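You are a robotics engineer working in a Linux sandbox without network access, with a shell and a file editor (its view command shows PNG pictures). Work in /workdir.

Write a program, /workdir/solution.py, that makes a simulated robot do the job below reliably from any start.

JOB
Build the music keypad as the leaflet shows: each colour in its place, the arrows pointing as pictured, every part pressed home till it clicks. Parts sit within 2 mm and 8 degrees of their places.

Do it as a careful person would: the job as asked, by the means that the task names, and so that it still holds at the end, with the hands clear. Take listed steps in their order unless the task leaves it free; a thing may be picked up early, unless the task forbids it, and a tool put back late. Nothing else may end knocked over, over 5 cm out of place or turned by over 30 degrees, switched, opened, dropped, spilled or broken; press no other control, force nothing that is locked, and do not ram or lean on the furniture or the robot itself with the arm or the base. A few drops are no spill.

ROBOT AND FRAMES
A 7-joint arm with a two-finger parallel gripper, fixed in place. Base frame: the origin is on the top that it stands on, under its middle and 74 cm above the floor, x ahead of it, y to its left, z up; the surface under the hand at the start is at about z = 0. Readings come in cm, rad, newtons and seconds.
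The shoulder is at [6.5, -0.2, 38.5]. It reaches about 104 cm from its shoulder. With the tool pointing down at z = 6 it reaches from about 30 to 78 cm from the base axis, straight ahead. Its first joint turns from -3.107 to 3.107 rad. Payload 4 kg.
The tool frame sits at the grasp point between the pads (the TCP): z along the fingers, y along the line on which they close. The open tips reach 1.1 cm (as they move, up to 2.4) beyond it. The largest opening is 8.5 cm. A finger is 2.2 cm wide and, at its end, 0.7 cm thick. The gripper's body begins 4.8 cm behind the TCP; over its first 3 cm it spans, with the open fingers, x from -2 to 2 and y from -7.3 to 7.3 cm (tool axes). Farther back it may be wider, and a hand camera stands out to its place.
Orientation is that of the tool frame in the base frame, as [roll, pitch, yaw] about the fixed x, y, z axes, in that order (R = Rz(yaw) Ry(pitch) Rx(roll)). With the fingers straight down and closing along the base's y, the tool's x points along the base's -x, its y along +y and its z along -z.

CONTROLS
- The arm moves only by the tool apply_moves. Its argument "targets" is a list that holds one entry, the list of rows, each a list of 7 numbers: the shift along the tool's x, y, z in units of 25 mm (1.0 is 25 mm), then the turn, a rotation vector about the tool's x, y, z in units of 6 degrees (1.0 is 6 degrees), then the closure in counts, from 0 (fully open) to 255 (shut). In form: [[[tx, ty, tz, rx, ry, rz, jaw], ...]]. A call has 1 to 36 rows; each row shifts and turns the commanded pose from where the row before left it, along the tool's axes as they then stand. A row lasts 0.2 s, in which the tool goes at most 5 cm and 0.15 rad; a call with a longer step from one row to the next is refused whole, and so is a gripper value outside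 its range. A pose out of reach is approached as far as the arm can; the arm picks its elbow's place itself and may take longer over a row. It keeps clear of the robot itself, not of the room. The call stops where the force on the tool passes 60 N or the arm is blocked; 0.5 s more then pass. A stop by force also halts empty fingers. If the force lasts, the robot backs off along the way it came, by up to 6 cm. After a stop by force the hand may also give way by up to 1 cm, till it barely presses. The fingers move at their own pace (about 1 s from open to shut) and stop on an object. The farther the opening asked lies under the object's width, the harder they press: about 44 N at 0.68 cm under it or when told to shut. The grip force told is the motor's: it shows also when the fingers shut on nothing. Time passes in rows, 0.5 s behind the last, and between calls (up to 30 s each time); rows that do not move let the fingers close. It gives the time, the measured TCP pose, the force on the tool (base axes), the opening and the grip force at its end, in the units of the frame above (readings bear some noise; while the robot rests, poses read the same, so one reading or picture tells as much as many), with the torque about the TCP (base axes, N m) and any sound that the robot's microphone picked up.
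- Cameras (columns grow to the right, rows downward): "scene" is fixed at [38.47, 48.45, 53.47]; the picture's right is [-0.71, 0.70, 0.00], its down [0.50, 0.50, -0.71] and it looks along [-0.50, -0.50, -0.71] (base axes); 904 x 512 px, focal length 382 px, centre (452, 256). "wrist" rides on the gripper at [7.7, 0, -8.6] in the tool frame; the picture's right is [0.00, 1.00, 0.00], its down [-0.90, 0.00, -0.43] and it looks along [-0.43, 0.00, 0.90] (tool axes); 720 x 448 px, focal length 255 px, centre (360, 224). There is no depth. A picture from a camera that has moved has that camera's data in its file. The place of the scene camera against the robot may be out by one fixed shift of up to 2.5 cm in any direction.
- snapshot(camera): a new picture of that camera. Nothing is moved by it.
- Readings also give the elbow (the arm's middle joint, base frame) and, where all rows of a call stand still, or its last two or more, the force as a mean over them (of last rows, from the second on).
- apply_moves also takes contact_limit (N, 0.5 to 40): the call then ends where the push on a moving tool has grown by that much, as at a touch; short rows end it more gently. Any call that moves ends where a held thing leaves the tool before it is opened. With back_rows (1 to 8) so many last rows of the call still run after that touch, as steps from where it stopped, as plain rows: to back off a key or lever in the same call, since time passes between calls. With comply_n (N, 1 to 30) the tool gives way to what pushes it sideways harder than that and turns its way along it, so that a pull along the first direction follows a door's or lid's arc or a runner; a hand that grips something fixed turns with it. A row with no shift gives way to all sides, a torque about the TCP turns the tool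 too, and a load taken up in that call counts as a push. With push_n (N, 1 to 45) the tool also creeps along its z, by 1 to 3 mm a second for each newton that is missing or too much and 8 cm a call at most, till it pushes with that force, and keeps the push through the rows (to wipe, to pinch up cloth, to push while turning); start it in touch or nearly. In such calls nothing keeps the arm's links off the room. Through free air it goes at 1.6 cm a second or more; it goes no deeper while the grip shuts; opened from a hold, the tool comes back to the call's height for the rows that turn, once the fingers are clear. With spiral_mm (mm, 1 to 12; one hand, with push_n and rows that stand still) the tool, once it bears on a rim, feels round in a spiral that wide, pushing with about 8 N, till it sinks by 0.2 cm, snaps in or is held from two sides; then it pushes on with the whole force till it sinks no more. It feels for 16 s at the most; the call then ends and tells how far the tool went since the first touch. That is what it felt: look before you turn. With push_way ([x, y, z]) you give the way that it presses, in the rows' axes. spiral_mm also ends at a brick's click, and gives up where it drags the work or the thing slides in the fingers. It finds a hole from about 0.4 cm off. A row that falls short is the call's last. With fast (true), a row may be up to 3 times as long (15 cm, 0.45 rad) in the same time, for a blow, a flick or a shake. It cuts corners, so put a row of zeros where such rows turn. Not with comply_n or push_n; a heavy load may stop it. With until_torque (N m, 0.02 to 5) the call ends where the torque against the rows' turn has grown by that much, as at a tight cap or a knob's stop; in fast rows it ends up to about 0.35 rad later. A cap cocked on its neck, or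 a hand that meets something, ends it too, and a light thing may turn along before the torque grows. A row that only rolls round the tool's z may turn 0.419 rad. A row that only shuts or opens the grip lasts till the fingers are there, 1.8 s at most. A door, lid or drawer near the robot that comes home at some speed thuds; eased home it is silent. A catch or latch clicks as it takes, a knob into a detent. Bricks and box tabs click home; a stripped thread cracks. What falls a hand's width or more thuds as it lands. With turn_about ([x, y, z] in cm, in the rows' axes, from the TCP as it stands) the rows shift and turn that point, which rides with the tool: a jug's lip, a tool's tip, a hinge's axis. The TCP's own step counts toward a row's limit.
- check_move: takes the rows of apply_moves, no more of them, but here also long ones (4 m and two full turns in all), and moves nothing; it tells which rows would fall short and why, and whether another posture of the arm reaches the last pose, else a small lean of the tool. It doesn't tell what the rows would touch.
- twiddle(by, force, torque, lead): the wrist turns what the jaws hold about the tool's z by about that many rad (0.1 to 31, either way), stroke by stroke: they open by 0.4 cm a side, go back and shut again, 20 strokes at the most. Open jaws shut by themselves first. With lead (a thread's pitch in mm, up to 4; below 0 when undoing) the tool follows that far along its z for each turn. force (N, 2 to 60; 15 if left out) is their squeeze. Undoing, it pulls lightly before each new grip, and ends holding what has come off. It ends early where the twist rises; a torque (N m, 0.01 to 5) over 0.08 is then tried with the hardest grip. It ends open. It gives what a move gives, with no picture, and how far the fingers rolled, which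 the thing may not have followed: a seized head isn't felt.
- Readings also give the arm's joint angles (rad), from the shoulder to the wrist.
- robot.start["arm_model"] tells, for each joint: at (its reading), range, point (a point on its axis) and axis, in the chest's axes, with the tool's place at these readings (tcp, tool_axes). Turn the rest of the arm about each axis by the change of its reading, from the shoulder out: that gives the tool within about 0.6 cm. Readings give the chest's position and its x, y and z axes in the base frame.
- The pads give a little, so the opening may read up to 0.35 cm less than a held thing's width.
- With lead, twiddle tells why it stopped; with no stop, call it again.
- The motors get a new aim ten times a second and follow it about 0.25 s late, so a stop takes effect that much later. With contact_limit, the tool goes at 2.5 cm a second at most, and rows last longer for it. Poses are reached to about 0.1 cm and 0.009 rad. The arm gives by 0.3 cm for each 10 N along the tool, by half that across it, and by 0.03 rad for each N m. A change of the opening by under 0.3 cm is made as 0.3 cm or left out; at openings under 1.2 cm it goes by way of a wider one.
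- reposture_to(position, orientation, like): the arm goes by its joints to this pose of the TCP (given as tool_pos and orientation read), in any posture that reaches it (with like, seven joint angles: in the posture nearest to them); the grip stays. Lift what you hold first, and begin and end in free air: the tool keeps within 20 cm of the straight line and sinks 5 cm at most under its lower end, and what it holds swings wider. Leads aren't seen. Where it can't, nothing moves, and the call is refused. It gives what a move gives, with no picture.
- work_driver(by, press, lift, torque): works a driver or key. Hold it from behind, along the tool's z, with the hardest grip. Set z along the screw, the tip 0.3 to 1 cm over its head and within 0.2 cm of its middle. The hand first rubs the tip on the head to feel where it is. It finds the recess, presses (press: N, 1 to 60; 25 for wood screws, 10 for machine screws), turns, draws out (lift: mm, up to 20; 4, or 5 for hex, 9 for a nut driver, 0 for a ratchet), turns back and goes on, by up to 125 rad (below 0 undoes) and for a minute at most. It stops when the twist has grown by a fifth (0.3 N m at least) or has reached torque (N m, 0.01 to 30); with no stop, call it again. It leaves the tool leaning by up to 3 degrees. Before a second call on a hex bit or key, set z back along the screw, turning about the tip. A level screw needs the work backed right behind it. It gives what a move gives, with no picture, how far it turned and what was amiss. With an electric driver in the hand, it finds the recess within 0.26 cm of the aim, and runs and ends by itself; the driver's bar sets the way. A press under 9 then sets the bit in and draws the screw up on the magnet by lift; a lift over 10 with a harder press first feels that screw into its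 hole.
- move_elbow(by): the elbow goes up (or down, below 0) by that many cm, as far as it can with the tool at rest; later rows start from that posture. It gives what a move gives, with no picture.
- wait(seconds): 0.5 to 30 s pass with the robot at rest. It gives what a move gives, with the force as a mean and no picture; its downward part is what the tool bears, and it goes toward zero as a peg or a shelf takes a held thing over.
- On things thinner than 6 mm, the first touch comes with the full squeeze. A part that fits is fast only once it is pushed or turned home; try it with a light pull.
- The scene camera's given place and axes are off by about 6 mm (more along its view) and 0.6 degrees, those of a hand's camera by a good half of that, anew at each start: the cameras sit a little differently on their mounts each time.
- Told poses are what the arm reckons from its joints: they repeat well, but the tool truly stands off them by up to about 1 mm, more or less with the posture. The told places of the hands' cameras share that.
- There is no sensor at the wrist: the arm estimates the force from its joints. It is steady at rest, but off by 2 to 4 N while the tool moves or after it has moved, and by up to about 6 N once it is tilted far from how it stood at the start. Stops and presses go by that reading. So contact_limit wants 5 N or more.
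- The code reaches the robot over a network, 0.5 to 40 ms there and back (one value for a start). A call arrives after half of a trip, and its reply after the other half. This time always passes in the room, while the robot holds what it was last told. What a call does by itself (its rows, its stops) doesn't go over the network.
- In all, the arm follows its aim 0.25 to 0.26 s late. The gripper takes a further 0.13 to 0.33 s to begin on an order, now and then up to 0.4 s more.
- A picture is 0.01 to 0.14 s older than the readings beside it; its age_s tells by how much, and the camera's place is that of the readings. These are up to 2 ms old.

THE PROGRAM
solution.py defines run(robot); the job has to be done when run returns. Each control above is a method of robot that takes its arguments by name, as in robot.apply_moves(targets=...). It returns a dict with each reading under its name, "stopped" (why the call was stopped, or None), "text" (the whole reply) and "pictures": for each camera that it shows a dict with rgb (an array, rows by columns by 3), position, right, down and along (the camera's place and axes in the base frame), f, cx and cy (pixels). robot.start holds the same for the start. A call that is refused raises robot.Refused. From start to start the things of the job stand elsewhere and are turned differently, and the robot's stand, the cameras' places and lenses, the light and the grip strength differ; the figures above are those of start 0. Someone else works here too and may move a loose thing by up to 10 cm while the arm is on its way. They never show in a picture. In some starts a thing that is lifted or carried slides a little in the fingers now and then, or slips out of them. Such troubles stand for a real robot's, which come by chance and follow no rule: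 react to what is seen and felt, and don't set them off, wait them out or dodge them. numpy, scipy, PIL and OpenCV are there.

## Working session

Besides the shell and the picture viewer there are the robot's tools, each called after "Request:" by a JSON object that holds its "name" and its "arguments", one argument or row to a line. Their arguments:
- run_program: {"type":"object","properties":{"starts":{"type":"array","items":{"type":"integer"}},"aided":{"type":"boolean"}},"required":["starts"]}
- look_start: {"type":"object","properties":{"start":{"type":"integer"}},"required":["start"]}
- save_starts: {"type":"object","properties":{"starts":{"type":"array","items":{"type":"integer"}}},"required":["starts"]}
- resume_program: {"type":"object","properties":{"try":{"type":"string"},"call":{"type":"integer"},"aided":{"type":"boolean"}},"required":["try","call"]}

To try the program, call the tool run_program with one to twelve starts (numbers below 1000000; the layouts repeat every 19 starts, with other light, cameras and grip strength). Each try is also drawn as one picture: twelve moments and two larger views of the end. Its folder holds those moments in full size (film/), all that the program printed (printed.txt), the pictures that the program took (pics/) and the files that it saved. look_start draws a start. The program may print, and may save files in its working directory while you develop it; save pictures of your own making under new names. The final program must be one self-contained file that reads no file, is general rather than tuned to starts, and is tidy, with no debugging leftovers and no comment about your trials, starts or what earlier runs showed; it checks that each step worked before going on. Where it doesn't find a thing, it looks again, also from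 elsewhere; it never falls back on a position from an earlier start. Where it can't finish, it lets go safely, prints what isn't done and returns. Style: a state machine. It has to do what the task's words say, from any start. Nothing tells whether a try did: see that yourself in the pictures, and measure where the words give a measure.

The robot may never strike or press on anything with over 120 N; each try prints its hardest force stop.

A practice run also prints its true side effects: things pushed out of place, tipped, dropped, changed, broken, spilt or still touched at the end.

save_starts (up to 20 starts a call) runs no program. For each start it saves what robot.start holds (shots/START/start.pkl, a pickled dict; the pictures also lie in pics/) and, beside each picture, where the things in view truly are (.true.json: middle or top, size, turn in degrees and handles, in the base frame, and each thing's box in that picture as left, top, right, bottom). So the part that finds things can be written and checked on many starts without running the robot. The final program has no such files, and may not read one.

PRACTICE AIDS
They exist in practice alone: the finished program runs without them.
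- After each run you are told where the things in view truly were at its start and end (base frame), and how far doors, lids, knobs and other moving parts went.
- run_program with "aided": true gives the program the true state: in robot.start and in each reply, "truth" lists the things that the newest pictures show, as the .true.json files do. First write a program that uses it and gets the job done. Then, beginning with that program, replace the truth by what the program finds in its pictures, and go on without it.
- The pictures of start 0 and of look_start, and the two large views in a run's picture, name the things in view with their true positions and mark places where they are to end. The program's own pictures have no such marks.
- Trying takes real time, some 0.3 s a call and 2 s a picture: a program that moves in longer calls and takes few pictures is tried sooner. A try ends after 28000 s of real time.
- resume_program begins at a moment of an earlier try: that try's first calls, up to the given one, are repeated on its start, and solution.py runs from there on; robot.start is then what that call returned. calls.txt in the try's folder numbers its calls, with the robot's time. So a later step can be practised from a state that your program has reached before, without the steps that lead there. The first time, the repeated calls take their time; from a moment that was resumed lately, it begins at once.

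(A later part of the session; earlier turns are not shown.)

```bash
cd /workdir && cat src/d_find.py src/e_shape.py
```

```text
# ---------------------------------------------------------------------------- finding things

SHEET = shift(y=-9.65) @ turn(x=np.radians(63))     # the printed sheet in the leaflet's frame
SHEET_MARKS = {
    'pink': [(-16.5, 7.3), (-11.3, 12.7)], 'orange': [(-13.5, 6.7), (-15.3, 12.7)],
    'dark': [(-15, 19.5)], 'blue': [(-6.3, 20.6)], 'red': [(-3.7, 20.3)], 'teal': [(13.6, 20.6)],
    'yellow': [(3.7, 20.8)], 'green': [(6.3, 20.4)],
    'grey': [(s, t) for s in (-20, -10, 0, 10, 20) for t in (1, 15)] + [(10, 6), (-4, 6), (-20, 8), (20, 8)]}
CASE_HALF, CASE_TOP = (6.2, 2.4), 1.7
SOCKETS = -4.1 + 1.905 * np.arange(4)
SHAFT, SHAFT_TOP = 4.4, 2.8
CAP_TOP = 1.05


def flat_pose(x, y, yaw):
    return shift(x, y) @ turn(z=yaw)


def level_grid(xs, ys, height):
    return np.dstack([*np.meshgrid(xs, ys, indexing='ij'), np.full((len(xs), len(ys)), height)])


def find_leaflet(views):
    """The leaflet's likeliest pose by the colours on its sheet, behind the votes for it."""
    marks = [(colour, apply(SHEET, (s, t, 0))) for colour, spots in SHEET_MARKS.items() for s, t in spots]
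    marks += [('wood', np.array([x, y, 0])) for x in (-20, -10, 0, 10, 20) for y in (-11, -16)]
    axis, pad = np.arange(-115.0, 116), 27
    votes = []
    for colour, point in marks:
        alike = seen = 0
        for view in views:
            pixels = view.project(level_grid(axis, axis, point[2]))
            alike = alike + view.sample(view.colour[colour] * view.free, pixels)
            seen = seen + view.sample(view.free, pixels)
        gain = 0.3 if colour in ('grey', 'wood') else 3.0
        votes.append(((gain + 1) * alike - seen) / np.maximum(seen, 1))
    best, size = (0, None), len(axis) - 2 * pad
    for yaw in np.radians(np.arange(0, 360, 2)):
        corners = (apply(turn(z=yaw), [point for _, point in marks])[:, :2].round() + pad).astype(int)
        total = sum(vote[i:i + size, j:j + size] for vote, (i, j) in zip(votes, corners))
        i, j = np.unravel_index(total.argmax(), total.shape)
        if total[i, j] > best[0]:
            best = total[i, j], flat_pose(axis[i + pad], axis[j + pad], yaw)
    return best


def leaflet_blocks(leaflet):
    """The leaflet on its prop, and the wall behind it."""
    return [Block(leaflet @ SHEET @ shift(0, 14.85, -3), (21, 14.9, 3), 1.5),
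            Block(leaflet @ shift(y=58), (300, 50, 300), 1.0)]


def on_table(leaflet, point):
    """Whether a point lies on the part of the table that is worked on."""
    x, y, _ = apply(inverse(leaflet), point)
    return -45 < x < 52 and -64 < y < 0 and norm(point[:2] - BASE_AXIS) < 90 and abs(bearing(point)) < MAX_BEARING


@dataclass
class Spot:
    """A patch of one colour that is about as large as a part."""
    colour: str
    point: np.ndarray
    score: float
    range: float = 99.0     # from how far it was seen


def find_spots(view, colour):
    """The patches of one colour; one that lies alone counts with all that is not wood around it."""
    def patches(likeness):
        return cv2.connectedComponentsWithStats((likeness * view.free > 0.5).astype(np.uint8))[1:]

    labels, boxes, centres = patches(view.colour[colour])
    things, thing_boxes, thing_centres = patches(np.maximum(1 - view.colour['wood'], view.colour[colour]))
    spots, taken = [], set()
    for label in np.flatnonzero(boxes[1:, 4] >= 8) + 1:
        box, centre = boxes[label], centres[label]
        scale = view.scale(view.ground(centre, 0.9))
        rows, columns = np.nonzero(labels[box[1]:box[1] + box[3], box[0]:box[0] + box[2]] == label)
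        thing = things[box[1] + rows[0], box[0] + columns[0]]
        if thing in taken:
            continue
        if thing_boxes[thing, 4] < 8 * scale ** 2:
            taken.add(thing)
            inside = things == thing
            areas = {name: view.colour[name][inside].sum() / scale ** 2 for name in HUES}
            areas['grey'] *= 0.2
            if areas[colour] < max(0.12, 0.6 * max(areas.values())):
                continue
            box, centre = thing_boxes[thing], thing_centres[thing]
        area, length = box[4] / scale ** 2, box[2:4].max() / scale
        if 0.7 < area < 13 and length < 6:
            alone = view.sample(view.colour['wood'], centre + CIRCLE * (0.5 * length + 0.7) * scale).mean()
            spots.append(Spot(colour, view.ground(centre, 0.9), min(1, area / 1.8) * (0.3 + 0.7 * alone)))
    return spots


def guess_case(view, allowed):
    """The rough pose of the case, as a slab on bare wood, or None."""
    step = 0.25
    middle = view.ground(np.array([view.centre[0], 0.6 * view.centre[1]]), CASE_TOP)
    reach = min(70, 2 * view.eye[2])
    axis = np.arange(-reach, reach, step)
    pixels = view.project(level_grid(middle[0] + axis, middle[1] + axis, CASE_TOP))
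    solid = view.sample((1 - 2 * view.colour['wood']) * view.free, pixels)
    x, y, _ = level_grid(*[np.arange(-34, 35) * step] * 2, 0).transpose(2, 0, 1)
    fits, yaws = [], np.radians(np.arange(0, 180, 6))
    for yaw in yaws:
        along, across = x * np.cos(yaw) + y * np.sin(yaw), y * np.cos(yaw) - x * np.sin(yaw)
        out = np.maximum(abs(along) - CASE_HALF[0], abs(across) - CASE_HALF[1])
        slab, ring = out < 0, (out > 0.3) & (out < 1.9)
        fits.append(cv2.filter2D(solid, -1, (slab / slab.sum() - ring / ring.sum()).astype(np.float32)) / 2)
    fit, turned = np.max(fits, axis=0), np.argmax(fits, axis=0)
    peaks = np.argwhere((fit > 0.55) & (fit == ndimage.maximum_filter(fit, 21)))
    for i, j in sorted(peaks, key=lambda peak: -fit[tuple(peak)]):
        pose = flat_pose(middle[0] + axis[i], middle[1] + axis[j], yaws[turned[i, j]])
        if allowed(place(pose) + (0, 0, CASE_TOP)):
            return pose
    return None


# ------------------------------------------------------------------- shapes and how they fit

OWN, DARK, ANY = 1, 2, 3                # paints: the part's own colour, black, and mirrored


def ring(outline, size, height, at=(0, 0)):
    return np.c_[outline * size + at, np.full(len(outline), height)]


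def unit(vectors):
    return vectors / np.maximum(norm(vectors), 1e-9)[..., None]


class Shape:
    """Convex solids stacked along z, with points along the edges that a camera can see."""

    def __init__(self, spacing):
        self.spacing = spacing
        self.solids, self.hulls, self.marks = [], [], []
        self.edges = np.zeros((0, 5, 3))    # point, direction, two normals, (crease, outline, group)

    def add_edge(self, start, end, normals, crease, outline=1.0, group=0):
        count = max(1, round(norm(end - start) / self.spacing))
        for t in (np.arange(count) + 1) / (count + 1):
            row = [start + t * (end - start), unit(end - start), *normals, (crease, outline, group)]
            self.edges = np.r_[self.edges, [row]]

    def add_mark(self, corners, group, facing=UP):
        """A flat outline on a face."""
        self.marks.append(corners)
        for start, end in zip(corners, np.roll(corners, -1, 0)):
            self.add_edge(start, end, (facing, facing), 1.0, group=group)

    def add_solid(self, low, high, paint=(ANY, ANY), foot=1.0, top=1.0, crease=0.4, group=0):
        """A solid between two rings; paint tells the colours of its sides and its ends."""
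        after = np.roll(np.arange(len(low)), -1)
        sides = unit(np.cross(low[after] - low, high - low))
        for one, other in enumerate(after):
            self.add_edge(low[one], low[other], (sides[one], -UP), crease * foot, foot, group)
            self.add_edge(high[one], high[other], (sides[one], UP), crease * top, top, group)
            if high[0, 2] - low[0, 2] > 0.3:
                self.add_edge(low[other], high[other], sides[[one, other]], 0.0, 1.0, group)
        normals = np.vstack([sides, -UP, UP])
        self.hulls.append((normals, (normals * np.vstack([low, low[0], high[0]])).sum(1)))
        self.solids.append((low, high, paint))

    def covers(self, points, eye, margin):
        """Which of the points (in the shape's own frame) it hides from the eye."""
        hidden, way = np.zeros(len(points), bool), unit(eye - points)
        for normals, offsets in self.hulls:
            slope = way @ normals.T
            cut = (offsets + margin - points @ normals.T) / np.where(abs(slope) < 1e-9, 1e-9, slope)
            enter, leave = np.where(slope < 0, cut, 0).max(1), np.where(slope >= 0, cut, 99).min(1)
            hidden |= leave > np.maximum(enter, 0)
        return hidden

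    def visible(self, pose, view, others=()):
        """The edge points that the view shows, with their weights."""
        eye = apply(inverse(pose), view.eye)
        points = self.edges[:, 0]
        facing = (self.edges[:, 2:4] * (eye - points)[:, None]).sum(-1) > 0
        weight = np.choose(facing.sum(1), [0, self.edges[:, 4, 1], self.edges[:, 4, 0]])
        weight = weight * ~self.covers(points, eye, -0.02)
        for shape, there in others:
            into = inverse(there) @ pose
            weight = weight * ~shape.covers(apply(into, points), apply(into, eye), 0.08)
        weight = weight * (view.sample(view.free, view.project(apply(pose, points))) > 0.9)
        return self.edges[weight > 0], weight[weight > 0]

    def corners(self):
        return np.vstack([corners for solid in self.solids for corners in solid[:2]])

    def draw(self, pose, view, corner, size):
        """A square cut from the view, with the paint that each pixel would show."""
        image = np.zeros((size, size), np.uint8)
        height = apply(inverse(pose), view.eye)[2]

        def fill(points, paint):
            pixels = ((view.project(apply(pose, points)) - corner) * 16).round().astype(np.int32)
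            cv2.fillConvexPoly(image, cv2.convexHull(pixels), paint, shift=4)

        for low, high, (side, end) in sorted(self.solids, key=lambda solid: -abs(
                height - np.clip(height, solid[0][0, 2], solid[1][0, 2]))):
            fill(np.vstack([low, high]), side)
            if not low[0, 2] < height < high[0, 2]:
                fill(high if height > high[0, 2] else low, end)
        return image


def case_shape():
    shape = Shape(0.4)
    shape.add_solid(ring(SQUARE, CASE_HALF, 0), ring(SQUARE, CASE_HALF, CASE_TOP), foot=0.0, crease=0.8)
    shape.add_solid(ring(CIRCLE[::2], 0.3, CASE_TOP, (SHAFT, 0)),
                    ring(CIRCLE[::2], 0.3, SHAFT_TOP - 0.1, (SHAFT, 0)), foot=0.0, group=1)
    for at in SQUARE * (5.7, 1.9):
        shape.add_mark(ring(CIRCLE[::2], 0.18, CASE_TOP + 0.02, at), 2)
    for x in SOCKETS:
        shape.add_mark(ring(SQUARE, 0.71, CASE_TOP, (x, 0)), 1)
    return shape


def switch_shape():
    shape = Shape(0.22)
    shape.add_solid(ring(CIRCLE[::2], 0.2, 0), ring(CIRCLE[::2], 0.2, 0.3), (DARK, DARK), 0.0, 0.0)
    shape.add_solid(ring(SQUARE, 0.62, 0.3), ring(SQUARE, 0.695, 0.45), (DARK, DARK), 0.3, 0.0)
    shape.add_solid(ring(SQUARE, 0.695, 0.45), ring(SQUARE, 0.695, 0.8), (DARK, DARK), 0.0, 0.0)
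    shape.add_solid(ring(SQUARE, 0.78, 0.8), ring(SQUARE, 0.78, 0.9), (OWN, OWN))
    shape.add_solid(ring(SQUARE, 0.72, 0.9), ring(SQUARE, 0.56, 1.45), (OWN, OWN), 0.0)
    shape.add_solid(ring(SQUARE, 0.2, 1.45), ring(SQUARE, 0.2, 1.8), (OWN, OWN), 0.0, 0.3)
    return shape


def cap_shape(icon, side=OWN):
    shape = Shape(0.16)
    shape.add_solid(ring(SQUARE, 0.9, 0), ring(SQUARE, 0.7, CAP_TOP), (side, OWN), 0.7, 0.7)
    for outline in icon:
        shape.add_mark(ring(outline, 1, CAP_TOP), 1)
    return shape


def knob_shape():
    shape = Shape(0.3)
    shape.add_solid(ring(CIRCLE, 1.1, 0), ring(CIRCLE, 1.1, 1.6), (ANY, OWN), 0.5)
    return shape


CASE = case_shape()


def edge_profiles(view, pose, edges, reach):
    """How fast the colour changes across each edge point, up to reach pixels to either side."""
    pixels = view.project(apply(pose, edges[:, 0]))
    along = unit(view.project(apply(pose, edges[:, 0] + 0.01 * edges[:, 1])) - pixels)
    across = along[:, ::-1] * (-1, 1)
    offsets = np.arange(-reach - 2, reach + 2.01, 0.25)
    lines = pixels[:, None] + offsets[:, None] * across[:, None]
    colours = np.mean([view.sample(view.rgb, lines + k * along[:, None]) for k in (-0.8, 0, 0.8)], axis=0)
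    change = norm(ndimage.gaussian_filter1d(np.sqrt(colours + 8) * 20, 2.0, axis=1, order=1)) * 4
    return pixels, across, offsets[7:-7], change[:, 7:-7]


def find_edges(view, pose, edges, reach):
    """Where the picture has an edge near each point: pixels, normals, and how clear it is."""
    pixels, across, offsets, change = edge_profiles(view, pose, edges, reach)
    peaks = (change[:, 1:-1] >= change[:, :-2]) & (change[:, 1:-1] >= change[:, 2:])
    merit = peaks * np.sqrt(change[:, 1:-1]) * np.exp(-0.5 * (offsets[1:-1] / reach) ** 2)
    best, rows = merit.argmax(1) + 1, np.arange(len(edges))
    before, peak, after = (change[rows, best + k] for k in (-1, 0, 1))
    found = merit.max(1) > 0
    offset = offsets[best] + 0.125 * (before - after) / np.minimum(before - 2 * peak + after, -1e-6)
    return pixels + across * (offset * found)[:, None], across, found * ramp(peak, 6, 7)


def nudged(pose, change, pivot):
    """The pose shifted, and turned about a point of its own, along the axes of the room."""
    centre = apply(pose, pivot)
    return shift(*centre + change[:3]) @ turn(*change[3:]) @ shift(*-centre) @ pose


def match_edges(shape, pose, view, reach, others):
    edges, weight = shape.visible(pose, view, others)
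    if len(edges) < 8:
        raise Trouble('too little is in sight')
    pixels, across, clear = find_edges(view, pose, edges, reach)
    return edges, pixels, across, weight, clear


def misses(view, pose, match):
    edges, pixels, across, _, _ = match
    return ((view.project(apply(pose, edges[:, 0])) - pixels) * across).sum(1)


def support(shape, pose, view, others=()):
    """For each group of the shape's edges in sight, the share that the picture bears out."""
    match = match_edges(shape, pose, view, 1.5, others)
    edges, _, _, weight, clear = match
    met = clear * np.exp(-0.5 * (misses(view, pose, match) / 0.7) ** 2)
    groups = edges[:, 4, 2]
    return [np.average(met, weights=weight * (groups == group)) for group in np.unique(groups)
            if (groups == group).sum() >= 8]


def fit(shape, pose, views, slack, reaches, others=(), axes=np.eye(3)):
    """Moves the pose till the shape's edges lie on those of the views.

    Slack tells how far it may be off: along and about the three axes.
    """
    pivot, slack = shape.edges[:, 0].mean(0), np.array(slack)
    loose = slack > 0

    def moved(values):
        change = np.zeros(6)
        change[loose] = values * slack[loose]
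        return nudged(pose, (change.reshape(2, 3) @ axes.T).ravel(), pivot)

    def residuals(values):
        there = moved(values)
        gaps = [misses(view, there, match) * match[3] * match[4] for view, match in zip(views, matches)]
        return np.concatenate([softened(gap, reach) for gap in gaps] + [values])

    values = np.zeros(loose.sum())
    for reach in reaches:
        matches = [match_edges(shape, moved(values), view, reach, others) for view in views]
        values = least_squares(residuals, values, method='lm', xtol=1e-4, ftol=1e-4).x
    return moved(values)


def softened(gaps, reach):
    """Residuals in which outliers count for little."""
    scale = max(0.35, reach / 4)
    return np.sign(gaps) * scale * np.sqrt(np.log1p((gaps / scale) ** 2))


def fit_case(pose, view, others=(), reaches=(5, 3, 2, 1.5), rise=0.1):
    """The case's pose near the given one, and the support of its worst group of edges."""
    level = flat_pose(*place(pose)[:2], heading(pose))
    pose = fit(CASE, level, [view], (3, 3, rise, 0, 0, 0.5), reaches, others)
    return pose, min(support(CASE, pose, view, others), default=0)


def calibrate(views, poses):
    """The camera's true place on the hand and the case's pose, from views of it from all round."""
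    slack = np.r_[[0.4] * 3, [0.008] * 3, 3, 3, 0.5]
    start = shift(*np.mean([place(pose)[:2] for pose in poses], axis=0)) @ turn(z=heading(poses[0]))

    def solved(values):
        change = values * slack
        mount = shift(*change[:3]) @ turn(*change[3:6])
        for view in views:
            view.set_mount(mount)
        return mount, start @ flat_pose(*change[6:])

    def residuals(values):
        case = solved(values)[1]
        gaps = [misses(view, case, match) * match[3] * match[4] for view, match in zip(views, matches)]
        return np.concatenate([softened(gap, reach) for gap in gaps] + [values])

    values = np.zeros(9)
    for reach in (12, 2, 1.5, 1.5):
        matches = [match_edges(CASE, pose, view, min(reach, 2), ()) for view, pose in zip(views, poses)]
        values = least_squares(residuals, values, method='lm', xtol=1e-4, ftol=1e-4).x
        mount, case = solved(values)
        poses = [fit_case(case, view, reaches=(2, 1.5))[0] for view in views]
    return mount, case, [apart(case, pose)[0] for pose in poses]
```

```bash
cd /workdir && cat src/f_parts.py src/g_plan.py src/dev_run.py data.py
```

```text
# --------------------------------------------------------------------------------- the parts

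PLAY = [np.array([(-0.245, -0.37), (0.37, 0), (-0.245, 0.37)])]
SKIP = [np.array([(-0.357, -0.33), (0.19, 0), (-0.357, 0.33)]), SQUARE * (0.063, 0.33) + (0.297, 0)]
BACK = [-outline for outline in SKIP]
RECORD = [CIRCLE * 0.325]


@dataclass
class Kind:
    """What the parts of one sort have in common."""
    seat: float             # height of its foot when it is home
    entry: float            # how far above that it can first touch the case
    width: float
    grip: float             # height of the finger tips above its foot while it is fitted
    band: tuple             # where the pads hold well: half its length, from and to which height
    faces: int              # ways round in which it can be gripped
    rests: tuple            # tilts at which it can lie, in degrees
    landings: tuple         # tilts at which it may be let go
    drop: float             # how far above the table it may be let go


SWITCH = Kind(0.9, 0.8, 1.56, 0.7, (0.7, 0.82, 0.88), 4, (0, 34, 77, 112, 138, 180), (0, 34, 77), 0.0)
CAP = Kind(2.37, 0.35, 1.8, 0.25, (0.7, 0.1, 0.7), 4, (0, 101, 180), (0, 25, 101), 0.25)
KNOB = Kind(1.7, 1.1, 2.2, 0.5, (0.1, 0.3, 1.5), 24, (0, 90, 180), (0, 20, 90), 0.25)


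@dataclass(eq=False)
class Part:
    name: str
    colour: str
    kind: Kind
    shape: Shape
    x: float                # its place along the case
    turns: int              # ways round in which it may sit
    pose: np.ndarray = None
    clicked: bool = False
    home: bool = False
    ruled_out: list = field(default_factory=list)

    def seat(self, case):
        return case @ shift(self.x, 0, self.kind.seat)

    def middle(self):
        return np.array([0, 0, self.shape.corners()[:, 2].max() / 2])

    def lowest(self, pose):
        return apply(pose, self.shape.corners())[:, 2].min()


def leaflet_parts():
    """The parts in the leaflet's order; the case's x runs toward the knob."""
    parts = [Part(f'{colour} switch', colour, SWITCH, switch_shape(), x, 4)
             for colour, x in zip(('blue', 'red', 'yellow', 'green'), SOCKETS)]
    return parts + [Part('teal cap', 'teal', CAP, cap_shape(BACK), SOCKETS[0], 1),
                    Part('white cap', 'grey', CAP, cap_shape(PLAY, ANY), SOCKETS[1], 1),
                    Part('pink cap', 'pink', CAP, cap_shape(RECORD), SOCKETS[2], 4),
                    Part('orange cap', 'orange', CAP, cap_shape(SKIP), SOCKETS[3], 1),
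                    Part('knob', 'grey', KNOB, knob_shape(), SHAFT, 24)]


def tilt(pose):
    return np.arccos(np.clip(pose[2, 2], -1, 1))


def triangulate(views, pixels):
    rays = [unit(view.camera[:3, :3] @ np.r_[pixel - view.centre, view.focal])
            for view, pixel in zip(views, pixels)]
    across = [np.eye(3) - np.outer(ray, ray) for ray in rays]
    return np.linalg.solve(sum(across), sum(matrix @ view.eye for matrix, view in zip(across, views)))


class Patch:
    """The square of a view around a point, with each pixel's evidence for each paint."""

    def __init__(self, view, colour, point):
        self.view = view
        self.size = 2 * int(2.0 * view.scale(point))
        self.play = self.size // 7
        self.corner = np.round(view.project(point)) - self.size // 2
        steps = np.arange(-self.play, self.size + self.play)
        pixels = self.corner + np.dstack(np.meshgrid(steps, steps))
        free = view.sample(view.free, pixels)
        own = np.maximum(view.colour[colour], 0.62 * view.colour['grey'])    # gloss looks grey
        maps = {OWN: 2 * own - 1, DARK: ramp(-view.light, 0.9, 0.6) - 0.5,
                ANY: 0.9 * (1 - view.colour['wood']) - 0.1}
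        self.evidence = {paint: view.sample(image, pixels) * free for paint, image in maps.items()}
        self.total = max((view.sample(view.colour[colour], pixels) * free).sum(), 1.8 * view.scale(point) ** 2)

    def scores(self, shape, pose):
        """How well the shape explains the patch, for each shift within the play."""
        paints = shape.draw(pose, self.view, self.corner, self.size)
        return sum(cv2.matchTemplate(evidence, (paints == paint).astype(np.float32), cv2.TM_CCORR)
                   for paint, evidence in self.evidence.items()) / self.total

    def score(self, shape, pose):
        return self.scores(shape, pose)[self.play, self.play]

    def best(self, shape, pose):
        _, score, _, at = cv2.minMaxLoc(self.scores(shape, pose))
        return score, np.array(at) - self.play


def icon_match(shape, pose, views):
    """How well the dark print on a cap's top agrees with its icon, from -1 to 1."""
    axis = np.arange(-13, 14) * 0.04
    inked = np.zeros((len(axis), len(axis)), np.uint8)
    for mark in shape.marks:
        cv2.fillConvexPoly(inked, ((mark[:, 1::-1] / 0.04 + 13) * 16).round().astype(np.int32), 1, shift=4)
    face = apply(pose, level_grid(axis, axis, CAP_TOP))
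    return np.mean([np.corrcoef(-view.sample(view.rgb, view.project(face)).sum(-1).ravel() + 1e-6 * inked.ravel(),
                                blur(inked.astype(np.float32), 1).ravel())[0, 1] for view in views])


def settle(part, pose, views, others=(), reaches=(3, 2, 1.5, 1.2)):
    """Fits a part that lies still; it is held to its tilt, and to the table if it is near that."""
    lying = 0.1 < tilt(pose) < 3
    on_table = part.lowest(pose) < 0.35
    if on_table:
        pose = shift(z=-part.lowest(pose)) @ pose
    yaw = np.arctan2(pose[1, 2], pose[0, 2])
    sway = 0.0 if on_table else 0.05
    spin = 0.3 if lying or part.kind is not KNOB else 0.0
    slack = (1, 1, 0.05 if on_table else 1, sway, 0.05 if lying else sway, spin)
    return fit(part.shape, pose, views, slack, reaches, others, turn(z=yaw)[:3, :3])


def estimate(part, views, point, others=()):
    """The pose of a part near the point, however it lies, and how sure that is."""
    patches = [Patch(view, part.colour, point) for view in views]
    centre, trials = part.middle(), []
    for rest in np.radians(part.kind.rests):
        whole = 360 if 0 < rest < np.pi else 360 / part.kind.faces
        guesses = []
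        for yaw in np.radians(np.arange(0, whole, 7.5)):
            pose = shift(*point) @ turn(z=yaw) @ turn(y=rest) @ shift(*-centre)
            scores, offsets = zip(*(patch.best(part.shape, pose) for patch in patches))
            guesses.append((np.mean(scores), pose, offsets))
        for _, pose, offsets in sorted(guesses, key=lambda guess: -guess[0])[:3 if whole > 90 else 1]:
            there = triangulate(views, [view.project(point) + offset for view, offset in zip(views, offsets)])
            for quarter in range(4 if part.shape.marks and rest == 0 else 1):
                guess = shift(*there - point) @ pose @ turn(z=quarter * np.pi / 2)
                try:
                    found = settle(part, guess, views, others)
                    edges = np.mean([support(part.shape, found, view, others)[0] for view in views])
                except Trouble:
                    continue
                area = np.mean([patch.score(part.shape, found) for patch in patches])
                icon = icon_match(part.shape, found, views) - 0.6 if part.shape.marks and rest == 0 else 0
                trials.append(((min(area, 1.2) + edges + icon) / 2 + 0.04 * (rest == 0), found, (round(np.degrees(rest)), area, edges, icon)))
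    if not trials:
        raise Trouble(f'the {part.name} cannot be made out')
    estimate.trials = sorted(trials, key=lambda trial: -trial[0])
    sure, pose, _ = max(trials, key=lambda trial: trial[0])
    return pose, sure


# ---------------------------------------------------------------------------------- planning

MAX_LEAN = np.radians(56)
JAW_PLAY = 1.3              # how much wider than a part the jaws open to take it


def lean(pose):
    return np.arccos(np.clip(-pose[2, 2], -1, 1))


def hovering(pose):
    """The pose lifted straight up to the height at which the hand may travel."""
    return shift(z=max(0, TRAVEL_HEIGHT + 0.01 - pose[2, 3])) @ pose


@dataclass
class Plan:
    """Where the hand takes a part, and where it lets go of it."""
    grip: np.ndarray        # the tool's pose in the part's frame
    turned: np.ndarray      # which way round the part is taken
    release: np.ndarray     # the tool's pose where the part is set down; None if it is fitted

    def pick(self, pose):
        return pose @ self.turned @ self.grip


def fitting_grips(kind):
    """Grips across the case that leave the part's foot free, a little off the seated neighbour."""
    for slant, side in itertools.product(np.radians((0, 8, -8, 16, -16, 24, -24)), (0, np.pi)):
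        corner = np.sign(slant) * PAD_HALF
        low = shift(corner * np.exp(-abs(slant) / 0.3), 0, kind.grip - 0.08) if slant else shift(0.2, 0, kind.grip)
        yield low @ turn(y=slant) @ shift(-corner) @ turn(z=side) @ DOWN @ shift(z=-tip_reach(kind.width))


def turning_grip(part, slant, before, after, floor):
    """A slanted grip whose pads clear the floor at both tilts of the part, and how much it covers."""
    half, low, high = part.kind.band
    face = level_grid(np.linspace(-half, half, 9), np.linspace(low, high, 5), 0).reshape(-1, 3)[:, (0, 2, 1)]
    bottoms = part.lowest(before), part.lowest(after)
    best = 0, None
    for aside, depth in itertools.product(np.linspace(-1, 1, 11), np.arange(-0.3, 0.8, 0.05)):
        tip = shift(*part.middle()) @ turn(y=slant) @ DOWN @ shift(aside, 0, depth)
        ends = apply(tip, [(-PAD_HALF, 0, 0), (PAD_HALF, 0, 0)])
        gaps = np.subtract([apply(lying, ends)[:, 2].min() for lying in (before, after)], bottoms)
        if gaps[0] > floor and gaps[1] > 0.15 - part.kind.drop:
            x, _, z = apply(inverse(tip), face).T
            covered = np.mean(ramp(-abs(x), -PAD_HALF, 0.3) * ramp(-z, 0, 0.3)) - 0.02 * abs(aside)
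            if covered > best[0]:
                best = covered, tip @ shift(z=-tip_reach(part.kind.width))
    return best


class Planner:
    """Chooses poses that the arm can reach and at which the hand is clear of things."""

    def __init__(self, room, things, unreached):
        self.room, self.things, self.unreached = room, things, unreached

    def effort(self, *poses):
        if any(lean(pose) > MAX_LEAN for pose in poses):
            return np.inf
        for pose, failed in itertools.product(poses, self.unreached):
            if norm(place(pose) - place(failed)) < 1.5 and apart(pose, failed)[1] < 0.2:
                return np.inf
        return max(strain(pose) for pose in poses) + 3 * lean(poses[0])

    def is_clear(self, low, high, width, blocks):
        return clearance(self.room + blocks, [low, *line(low, high, 1.0)], hand_balls(width)) > 0

    def viewpoint(self, point, ahead, distances, width, roll, roll_weight=0.3, unlike=None):
        """A pose whose camera sees the point, lying that far ahead of the fingers' line."""
        choices = []
        for distance, slant, spin in itertools.product(distances, (0, 0.3, 0.55, -0.25, -0.5),
                                                       np.arange(-10, 11) * 0.25):
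            pose = (shift(*point) @ turn(z=bearing(point)) @ turn(y=slant) @ turn(z=spin)
                    @ DOWN @ shift(-ahead, 0, -distance))
            eye = place(pose @ TOLD_MOUNT)
            cost = self.effort(pose) + 0.15 * distance + roll_weight * abs(spin - roll)
            if unlike is not None:
                cost += 25 * max(0, 0.33 - norm(unit(eye - point) - unit(unlike - point)))
            if np.isfinite(cost) and pose[2, 3] > TRAVEL_HEIGHT - 1:
                choices.append((cost, pose, eye))
        for _, pose, eye in sorted(choices, key=lambda choice: choice[0]):
            if clearance(self.room, pose, hand_balls(width)) > 0 and not hidden(point, eye, self.room[1:]):
                return pose
        raise Trouble('no place to look from')

    def can_take(self, part, pick):
        return self.is_clear(pick, backed_off(pick), part.kind.width + JAW_PLAY, self.things)

    def fitting(self, part, pose, case):
        """The easiest plan that takes the part from the pose straight to its seat, and its cost."""
        choices = []
        for grip in fitting_grips(part.kind):
            seated = part.seat(case) @ grip
            cost = self.effort(seated, hovering(seated)) + 6 * lean(seated) - 0.2 * grip[0, 0]
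            if np.isfinite(cost) and self.is_clear(seated, hovering(seated), part.kind.width + JAW_PLAY, []):
                for k in range(part.turns):
                    plan = Plan(grip, turn(z=2 * np.pi * k / part.turns), None)
                    pick = plan.pick(pose)
                    if abs(pick[2, 1]) < 0.15:
                        choices.append((cost + self.effort(pick, backed_off(pick)), plan))
        for cost, plan in sorted(choices, key=lambda choice: choice[0]):
            if np.isfinite(cost) and self.can_take(part, plan.pick(pose)):
                return cost, plan
        return np.inf, None

    def placings(self, part, grip, lying, spot):
        """Tool poses that set the part down on the spot as it is to lie, each behind its cost."""
        for yaw in np.arange(24) * np.pi / 12:
            pose = shift(*spot[:2], -part.lowest(lying)) @ turn(z=bearing(spot) + yaw) @ lying
            release = pose @ grip
            sideways = abs(np.sin(yaw)) * (2 * lean(release) + (tilt(lying) > 0.1))
            cost = self.effort(release, hovering(release)) + sideways
            if np.isfinite(cost):
                yield cost, release, pose

    def moving(self, part, pose, case, spot):
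        """The best plan that sets the part down on the spot, better placed for being fitted."""
        choices, grips = [], {}
        floor = 0.2 + max(0, CASE_TOP - part.lowest(pose)) * (0.85 < part.lowest(pose) < 1.5)
        for k in range(part.kind.faces):
            turned = turn(z=2 * np.pi * k / part.kind.faces)
            if abs((pose @ turned)[2, 1]) > 0.15:
                continue
            before = round(float(np.arctan2(-(pose @ turned)[2, 0], pose[2, 2])), 2)
            goals = [(sign * after, 4 * after) for after in np.radians(part.kind.landings)
                     for sign in (1, -1) if after < max(0.1, abs(before) - 0.3)]
            goals += [(before, 4 * abs(before) + 3)] * (abs(before) > 0.1)
            for (after, steps), slant in itertools.product(set(goals), np.radians((0, 15, 30, 38, 45, 52))):
                for slant in {slant, -slant}:
                    if abs(wrap(slant - before + after)) > MAX_LEAN:
                        continue
                    key = slant, before, after
                    if key not in grips:
                        grips[key] = turning_grip(part, slant - before, turn(y=before), turn(y=after), floor)
                    covered, grip = grips[key]
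                    if covered < 0.3:
                        continue
                    pick = pose @ turned @ grip
                    cost = self.effort(pick, backed_off(pick)) + steps - 3 * covered
                    if np.isfinite(cost) and self.can_take(part, pick):
                        choices += [(cost + more, Plan(grip, turned, release), placed, steps)
                                    for more, release, placed in self.placings(part, grip, turn(y=after), spot)]
        ahead = Planner(self.room, [], self.unreached)
        for _, plan, placed, steps in sorted(choices, key=lambda choice: choice[0])[:300]:
            if self.is_clear(shift(z=0.6) @ plan.release, hovering(plan.release), part.kind.width + JAW_PLAY, []):
                if steps or ahead.fitting(part, placed @ inverse(plan.turned), case)[1]:
                    return plan
        raise Trouble(f'no way to take the {part.name}')


import pickle, time, traceback
class Spy:
    def __init__(s, robot):
        s.r = robot; s.truth = {}; s.Refused = robot.Refused; s.start = robot.start; s.n = 0; s.pics = []; s.maxf = 0; s.upd(robot.start)
    def upd(s, r):
        for t in (r.get('truth') or []): s.truth[t['name'].replace('key ', '').replace('volume ', '')] = t
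    def __getattr__(s, k):
        def call(**kw):
            s.n += 1
            r = getattr(s.r, k)(**kw); s.upd(r)
            if k == 'snapshot':
                s.last = dict(r['pictures'][kw['camera']]); s.last['rgb'] = cv2.imencode('.jpg', s.last['rgb'], [cv2.IMWRITE_JPEG_QUALITY, 99, cv2.IMWRITE_JPEG_SAMPLING_FACTOR, cv2.IMWRITE_JPEG_SAMPLING_FACTOR_444])[1]; return r
            if 'contact_force' in r: s.maxf = max(s.maxf, norm(np.array(r['contact_force'])))
            if r.get('stopped') or 'heard' in r['text'] or 'reach' in r['text'] or (k == 'apply_moves' and norm(np.array(r['contact_force'])) > 6):
                log('     #%d' % s.n, k, r.get('tool_pos'), r.get('contact_force'), r.get('grip_width'), (r.get('stopped') or '').replace('the force on the tool changed by as much as the contact limit', 'touch')[:150], [l for l in r['text'].splitlines() if 'heard' in l or 'reach' in l])
            return r
        return call
LOG = open('log.txt', 'w')
np.set_printoptions(suppress=True, linewidth=200, precision=3)
def log(*a):
    print(*[round(float(x), 3) if isinstance(x, (float, np.floating)) else x for x in a], file=LOG, flush=True)
SUM = []
class Dev(Job):
    def picture(self):
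        v = Job.picture(self); sp = self.robot
        sp.pics.append(dict(pic=sp.last, n=sp.n, state=self.state, part=self.part and self.part.name, held=self.held, case=self.case, pose=self.part and self.part.pose, mount=self.mount, wood=self.wood, width=v.width, truth=dict(sp.truth), home=[p.name for p in self.parts if p.home], leaflet=self.leaflet))
        return v
    def in_hand(self, view):
        r = Job.in_hand(self, view); t = self.robot.truth.get(self.part.name)
        self.tr = t and (self.terr(view.tool @ self.held, view.tool).round(2), t['tilt'], self.arm.width)
        return r
    def terr(self, pose, tool):
        t = self.robot.truth.get(self.part.name)
        if not t: return ''
        return tool[:3, :3].T @ (apply(pose, self.part.middle()) - t['centre'])
def sp_t(self):
    t = self.robot.truth.get(self.part.name); return t and (t['centre'], t['tilt'])
def wrapstate(name):
    f = getattr(Job, name)
    def g(self):
        self.state = name; log(name, '#%d' % self.robot.n, self.part and self.part.name, 't', self.arm.reply['t'])
        if name in HOOK: HOOK[name](self)
        try: r = f(self)
        except (Trouble, self.robot.Refused) as e: log('  TROUBLE', e, getattr(self, 'sure', ''), getattr(self, 'share', '') if name == 'verify' else '', self.part and sp_t(self)); SUM.append(f'{name}:{e}'); raise
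        G = lambda k: getattr(self, k, None)
        if name == 'survey': log('  votes', self.votes, len(self.overviews), place(self.leaflet), np.degrees(heading(self.leaflet)))
        if name == 'calibrate': log('  ', place(self.mount), rotvec(self.mount), np.round(self.errors, 2), place(self.case))
        if name == 'seek': log('  sure', self.sure, place(self.part.pose), 'tilt', np.degrees(tilt(self.part.pose)), 'out', len(self.part.ruled_out), self.terr(self.part.pose, np.eye(4)), sp_t(self))
        if name == 'choose' and self.plan: log('  pick', to_polar(self.plan.pick(self.part.pose)), 'to', to_polar(self.plan.release if self.plan.release is not None else self.part.seat(self.case) @ self.plan.grip), 'FIT' if self.plan.release is None else 'MOVE')
        if name == 'grasp': log('  w', self.grip_width, 'held', place(self.held), 'seen', place(self.grip_seen) - place(self.held), 'sure', self.sure)
        if name == 'insert' and r != self.find_case:
            log('  ', self.tr, 'seen', place(self.seen) - place(self.grip_seen), 'sure', self.sure, 'height', self.height, self.height2, 'w', self.arm.width, '->', r.__name__)
            if r != self.verify: SUM.append(f'{self.part.name}>{r.__name__}')
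        if name == 'press': log('  height', self.height2)
        if name == 'verify': log('  share', G('share'), 'case', self.sure, place(self.case))
        if name == 'set_down': SUM.append(f'{self.part.name} set down')
        return r
    g.__name__ = name; setattr(Dev, name, g)
HOOK = {}
for n in 'survey find_case calibrate seek choose grasp carry insert press verify set_down recover put_aside inspect give_up'.split(): wrapstate(n)
def run(robot):
    sp = Spy(robot); job = Dev(sp); t = time.process_time()
    try: job.run()
    except Exception: traceback.print_exc(); log(traceback.format_exc())
    import collections; print(dict(collections.Counter(s for s in SUM if ':' not in s)), 'calls', sp.n, 'pics', len(sp.pics), 't', job.arm.reply['t'], 'cpu', round(time.process_time() - t), 'maxf', round(sp.maxf))
    pickle.dump(sp.pics, open('log.pkl', 'wb'))
import pickle,glob,numpy as np,cv2,sys,types
from geo import tile
np.set_printoptions(suppress=True,linewidth=170,precision=3)
def build(*parts):
    m=types.ModuleType('S');sys.modules['S']=m
    exec(compile(''.join(open(f).read() for f in sorted(glob.glob('/workdir/src/[a-z]_*.py'))),'S','exec'),m.__dict__);return m
def logs(pat='runs/01[45]_start*/log.pkl'):
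    for f in sorted(glob.glob('/workdir/'+pat),key=lambda f:int(f.split('start')[1].split('/')[0])):
        yield int(f.split('start')[1].split('/')[0]),pickle.load(open(f,'rb'))
def show(im,k=1,g=0.7,inter=cv2.INTER_CUBIC):
    return (255*(np.clip(cv2.resize(np.ascontiguousarray(im[:,:,::-1],'float32'),None,fx=k,fy=k,interpolation=inter),0,255)/255)**g).astype('uint8')
def overlay(S,v,shape,pose,k=4,pad=8,others=()):
    e,w=shape.visible(pose,v,others);u=v.project(S.apply(pose,e[:,0]))
    lo=np.maximum(np.floor(u.min(0)-pad).astype(int),0);hi=np.ceil(u.max(0)+pad).astype(int)
    im=show(v.rgb[lo[1]:hi[1],lo[0]:hi[0]],k).copy()
    for p,ww in zip((u-lo+0.5)*k-0.5,w): cv2.circle(im,(int(round(p[0])),int(round(p[1]))),1,(0,255,0) if ww>0.6 else (255,255,0),-1)
    return im
def label(im,t):
    cv2.putText(im,t,(2,11),0,.42,(0,0,0),3);cv2.putText(im,t,(2,11),0,.42,(255,255,255));return im
def views(S,L,tag,wood=None,mount=None,margin=12):
    es=[e for e in L if e['tag']==tag];vs=[S.View(e['pic'],e['width']) for e in es]
    for v in vs:
        if mount is not None: v.set_mount(mount)
        v.mask_hand(margin)
    if wood is None: wood=S.table_colour(vs)
    for v in vs: v.sort_colours(wood)
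    return es,vs,wood
import json
from PIL import Image
def runview(S,run,e):
    f=f"/workdir/runs/{run}/pics/{e['n']:03d}_wrist"
    if 'pic' in e: p=dict(e['pic']);p['rgb']=cv2.imdecode(p['rgb'],1)
    else:
        p=json.load(open(f+'.json'));p['rgb']=np.array(Image.open(f+'.png').convert('RGB'))
    v=S.View(p,e['width']);v.set_mount(e['mount']);v.mask_hand(3)
    if e['wood'] is not None: v.sort_colours(e['wood'])
    return v
import os
def runlog(run): return [e for e in pickle.load(open(f'/workdir/runs/{run}/log.pkl','rb')) if 'pic' in e or os.path.exists(f"/workdir/runs/{run}/pics/{e['n']:03d}_wrist.png")]
def crop(v,X,n=90,k=3): return show(cv2.getRectSubPix(v.rgb,(n,n),tuple(v.project(np.array(X,float)))),k)
```

```bash
cd /workdir && grep -n "teal" -A200 runs/018_start3/log.txt | cut -c1-230 | head -130
```

```text
105:seek #181 teal cap t 244.6
106-  sure 1.037 [37.044  5.196  0.019] tilt 0.0 out 0 [-0.056 -0.004  0.044] ([37.1, 5.2, 0.5], 0)
107:choose #185 teal cap t 250.0
108-  pick [ 0.172 31.491  2.689 -1.651  0.     0.   ] to [ 0.974 39.914  5.087  0.126 -0.    -0.   ] FIT
109:grasp #185 teal cap t 250.0
110-  w 1.67 held [0.265 0.    2.642] seen [ 0.002  0.013 -0.   ] sure 0.834
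111:carry #192 teal cap t 262.0
112-     #193 apply_moves [30.02, 30.98, 7.46] [-0.2, -1.9, -0.9] 0.0 stopped in row 18: the held thing left the tool; the commanded pose is now the measured one []
113-  TROUBLE the arm did not get there 0.834  ([35.7, 25.0, 0.8], 153)
114:recover #193 teal cap t 265.9
115:seek #193 teal cap t 265.9
116-  sure 0.947 [35.88  24.544  1.043] tilt 180.0 out 0 [ 0.18  -0.456 -0.282] ([35.7, 25.0, 0.8], 153)
117:choose #199 teal cap t 273.4
118-  pick [ 0.513 60.414  2.722 -0.292  0.226  0.754] to [ 0.634 28.942  2.544 -0.    -0.    -0.592] MOVE
119:grasp #199 teal cap t 273.4
120-  w 1.8 held [0.236 0.    2.162] seen [-0.014 -0.004  0.   ] sure 0.836
121:set_down #206 teal cap t 286.2
122-     #209 apply_moves [43.26, 27.43, 2.61] [0.4, 0.9, 0.5] 1.8 stopped in row 9: the force on the tool changed by as much as was asked; the commanded pose now lies on the row's line, as far along as the tool got []
123:seek #212 teal cap t 297.6
124-  sure 0.859 [44.372 28.271  0.899] tilt 102.198 out 0 [-0.017 -0.021 -0.012] ([44.8, 28.6, 0.8], 103)
125:choose #216 teal cap t 302.9
126-  pick [ 0.635 48.296  2.658  0.006 -0.     0.004] to [ 0.424 47.886  2.664 -0.    -0.    -0.   ] MOVE
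127:grasp #216 teal cap t 302.9
128-  w 1.8 held [-0.496  0.     1.755] seen [-0.011  0.031  0.   ] sure 0.733
129:set_down #223 teal cap t 312.4
130-     #226 apply_moves [49.67, 19.66, 2.64] [-0.2, 3.6, 2.0] 1.8 stopped in row 9: the force on the tool changed by as much as was asked; the commanded pose now lies on the row's line, as far along as the tool got []
131:seek #229 teal cap t 320.8
132-  sure 0.868 [49.213 19.497  0.892] tilt 103.09 out 0 [-0.018  0.002 -0.027] ([49.7, 19.7, 0.8], 103)
133:choose #233 teal cap t 324.1
134-  pick [ 0.42  68.286  2.765 -0.008  0.006  0.662] to [ 0.665 24.776  2.539 -0.    -0.    -0.7  ] MOVE
135:grasp #233 teal cap t 324.1
136-  w 1.8 held [-0.248  0.     2.607] seen [-0.08   0.037 -0.   ] sure 0.838
137:set_down #240 teal cap t 335.1
138-     #241 apply_moves [43.88, 26.7, 7.47] [-0.5, -0.3, 0.2] 0.0 stopped in row 20: the held thing left the tool; the commanded pose is now the measured one []
139-  TROUBLE the arm did not get there 0.838  ([44.6, 23.4, 0.5], 180)
140:recover #241 teal cap t 339.6
141:seek #241 teal cap t 339.6
142-  sure 0.912 [44.573 23.463  1.037] tilt 180.0 out 0 [-0.027  0.063  0.012] ([44.6, 23.4, 0.5], 180)
143:choose #247 teal cap t 347.7
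144-  pick [ 0.009 50.391  2.63   2.036  0.812  0.408] to [ 0.663 58.472  2.583 -0.194  0.091  0.461] MOVE
145:grasp #247 teal cap t 347.7
146-     #249 move_elbow [48.01, 16.66, 7.5] [-0.2, 1.3, -2.3] 3.09  ['out of reach, approached as far as the arm can: row 1']
147-  w 1.8 held [-0.437  0.     2.097] seen [-0.042  0.002  0.   ] sure 0.83
148:set_down #255 teal cap t 363.4
149-     #258 apply_moves [39.59, 29.63, 2.65] [1.6, 0.8, 0.8] 1.8 stopped in row 8: the force on the tool changed by as much as was asked; the commanded pose now lies on the row's line, as far along as the tool got []
150:seek #261 teal cap t 374.4
151-  sure 0.884 [38.472 29.103  0.92 ] tilt 102.815 out 0 [ 0.013 -0.023  0.003] ([38.0, 28.9, 0.8], 103)
152:choose #265 teal cap t 379.4
153-  pick [ 0.734 42.962  2.673 -0.275 -0.    -0.005] to [ 0.543 45.942  2.667 -0.    -0.     0.   ] MOVE
154:grasp #265 teal cap t 379.4
155-  w 1.8 held [0.561 0.    1.795] seen [-0.017  0.     0.   ] sure 0.937
156:set_down #272 teal cap t 389.3
157-     #275 apply_moves [45.37, 23.74, 2.69] [2.0, 0.8, -0.5] 1.8 stopped in row 9: the force on the tool changed by as much as was asked; the commanded pose now lies on the row's line, as far along as the tool got []
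158:seek #278 teal cap t 398.4
159-  sure 0.874 [45.816 24.047  0.912] tilt 102.719 out 0 [-0.018 -0.026 -0.004] ([45.4, 23.8, 0.8], 103)
160:choose #282 teal cap t 402.9
161-  pick [ 0.532 29.241  2.846  0.028  0.016 -0.526] to [ 0.544 65.813  2.456 -0.337  0.275  0.783] MOVE
162:grasp #282 teal cap t 402.9
163-     #284 move_elbow [42.16, 21.69, 7.51] [-1.4, 0.2, -1.3] 3.2  ['out of reach, approached as far as the arm can: row 1']
164-  w 1.8 held [0.486 0.    2.56 ] seen [-0.009  0.     0.   ] sure 0.932
165:set_down #290 teal cap t 415.2
166-     #293 apply_moves [39.92, 29.38, 2.47] [-0.2, 0.9, -0.8] 1.8 stopped in row 10: the force on the tool changed by as much as was asked; the commanded pose now lies on the row's line, as far along as the tool got []
167:seek #296 teal cap t 427.3
168-  sure 1.028 [38.303 29.023  0.028] tilt 0.0 out 0 [0.003 0.023 0.053] ([38.3, 29.0, 0.5], 0)
169:choose #300 teal cap t 433.5
170-  pick [ 0.734 43.252  2.698 -0.52  -0.     0.   ] to [ 0.974 39.914  5.087  0.126 -0.    -0.   ] FIT
171:grasp #300 teal cap t 433.5
172-  w 1.67 held [0.19  0.    2.671] seen [-0.002  0.006 -0.   ] sure 0.697
173:carry #307 teal cap t 441.6
174-     #308 apply_moves [28.41, 33.11, 7.47] [0.9, 2.4, -0.1] 0.0 stopped in row 8: the held thing left the tool; the commanded pose is now the measured one []
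175-  TROUBLE the arm did not get there 0.697  ([31.1, 30.1, 1.6], 117)
176:recover #308 teal cap t 443.5
177:seek #308 teal cap t 443.5
178-  sure 0.774 [30.766 29.674  0.857] tilt 103.152 out 0 [-0.011  0.07  -0.062] ([30.9, 30.1, 0.8], 103)
179:choose #314 teal cap t 450.9
180:  TROUBLE no way to take the teal cap 0.774  ([30.9, 30.1, 0.8], 103)
181:recover #314 teal cap t 450.9
182:seek #314 teal cap t 450.9
183-  sure 0.77 [30.715 29.69   0.95 ] tilt 103.238 out 0 [-0.06   0.086  0.03 ] ([30.9, 30.1, 0.8], 103)
184:choose #318 teal cap t 456.4
185:  TROUBLE no way to take the teal cap 0.77  ([30.9, 30.1, 0.8], 103)
186:recover #318 teal cap t 456.4
187:seek #318 teal cap t 456.4
188-  sure 0.773 [30.737 29.687  0.966] tilt 103.19 out 0 [-0.044  0.084  0.046] ([30.9, 30.1, 0.8], 103)
189:choose #322 teal cap t 461.4
190:  TROUBLE no way to take the teal cap 0.773  ([30.9, 30.1, 0.8], 103)
191:recover #322 teal cap t 461.4
192:seek #322 teal cap t 461.4
193-  sure 0.763 [30.718 29.687  0.981] tilt 103.209 out 0 [-0.065  0.085  0.061] ([30.9, 30.1, 0.8], 103)
194:choose #326 teal cap t 467.3
195:  TROUBLE no way to take the teal cap 0.763  ([30.9, 30.1, 0.8], 103)
196:recover #326 teal cap t 467.3
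197:seek #326 teal cap t 467.3
198-  sure 0.759 [30.742 29.682  0.914] tilt 103.265 out 0 [-0.035  0.078 -0.007] ([30.9, 30.1, 0.8], 103)
199:choose #330 teal cap t 473.0
200:  TROUBLE no way to take the teal cap 0.759  ([30.9, 30.1, 0.8], 103)
201:recover #330 teal cap t 473.0
202:seek #330 teal cap t 473.0
203-  sure 0.766 [30.732 29.692  0.969] tilt 103.228 out 0 [-0.046  0.088  0.049] ([30.9, 30.1, 0.8], 103)
204:choose #334 teal cap t 478.7
205:  TROUBLE no way to take the teal cap 0.766  ([30.9, 30.1, 0.8], 103)
206:recover #334 teal cap t 478.7
207:seek #334 teal cap t 478.7
208-  sure 0.769 [30.719 29.673  0.989] tilt 103.131 out 0 [-0.061  0.07   0.07 ] ([30.9, 30.1, 0.8], 103)
209:choose #338 teal cap t 484.5
210:  TROUBLE no way to take the teal cap 0.769  ([30.9, 30.1, 0.8], 103)
211:recover #338 teal cap t 484.5
212:seek #338 teal cap t 484.5
213-  sure 0.762 [30.748 29.691  0.969] tilt 103.03 out 0 [-0.035  0.089  0.05 ] ([30.9, 30.1, 0.8], 103)
214:choose #342 teal cap t 490.1
215:  TROUBLE no way to take the teal cap 0.762  ([30.9, 30.1, 0.8], 103)
216:give_up #342 teal cap t 490.1
```

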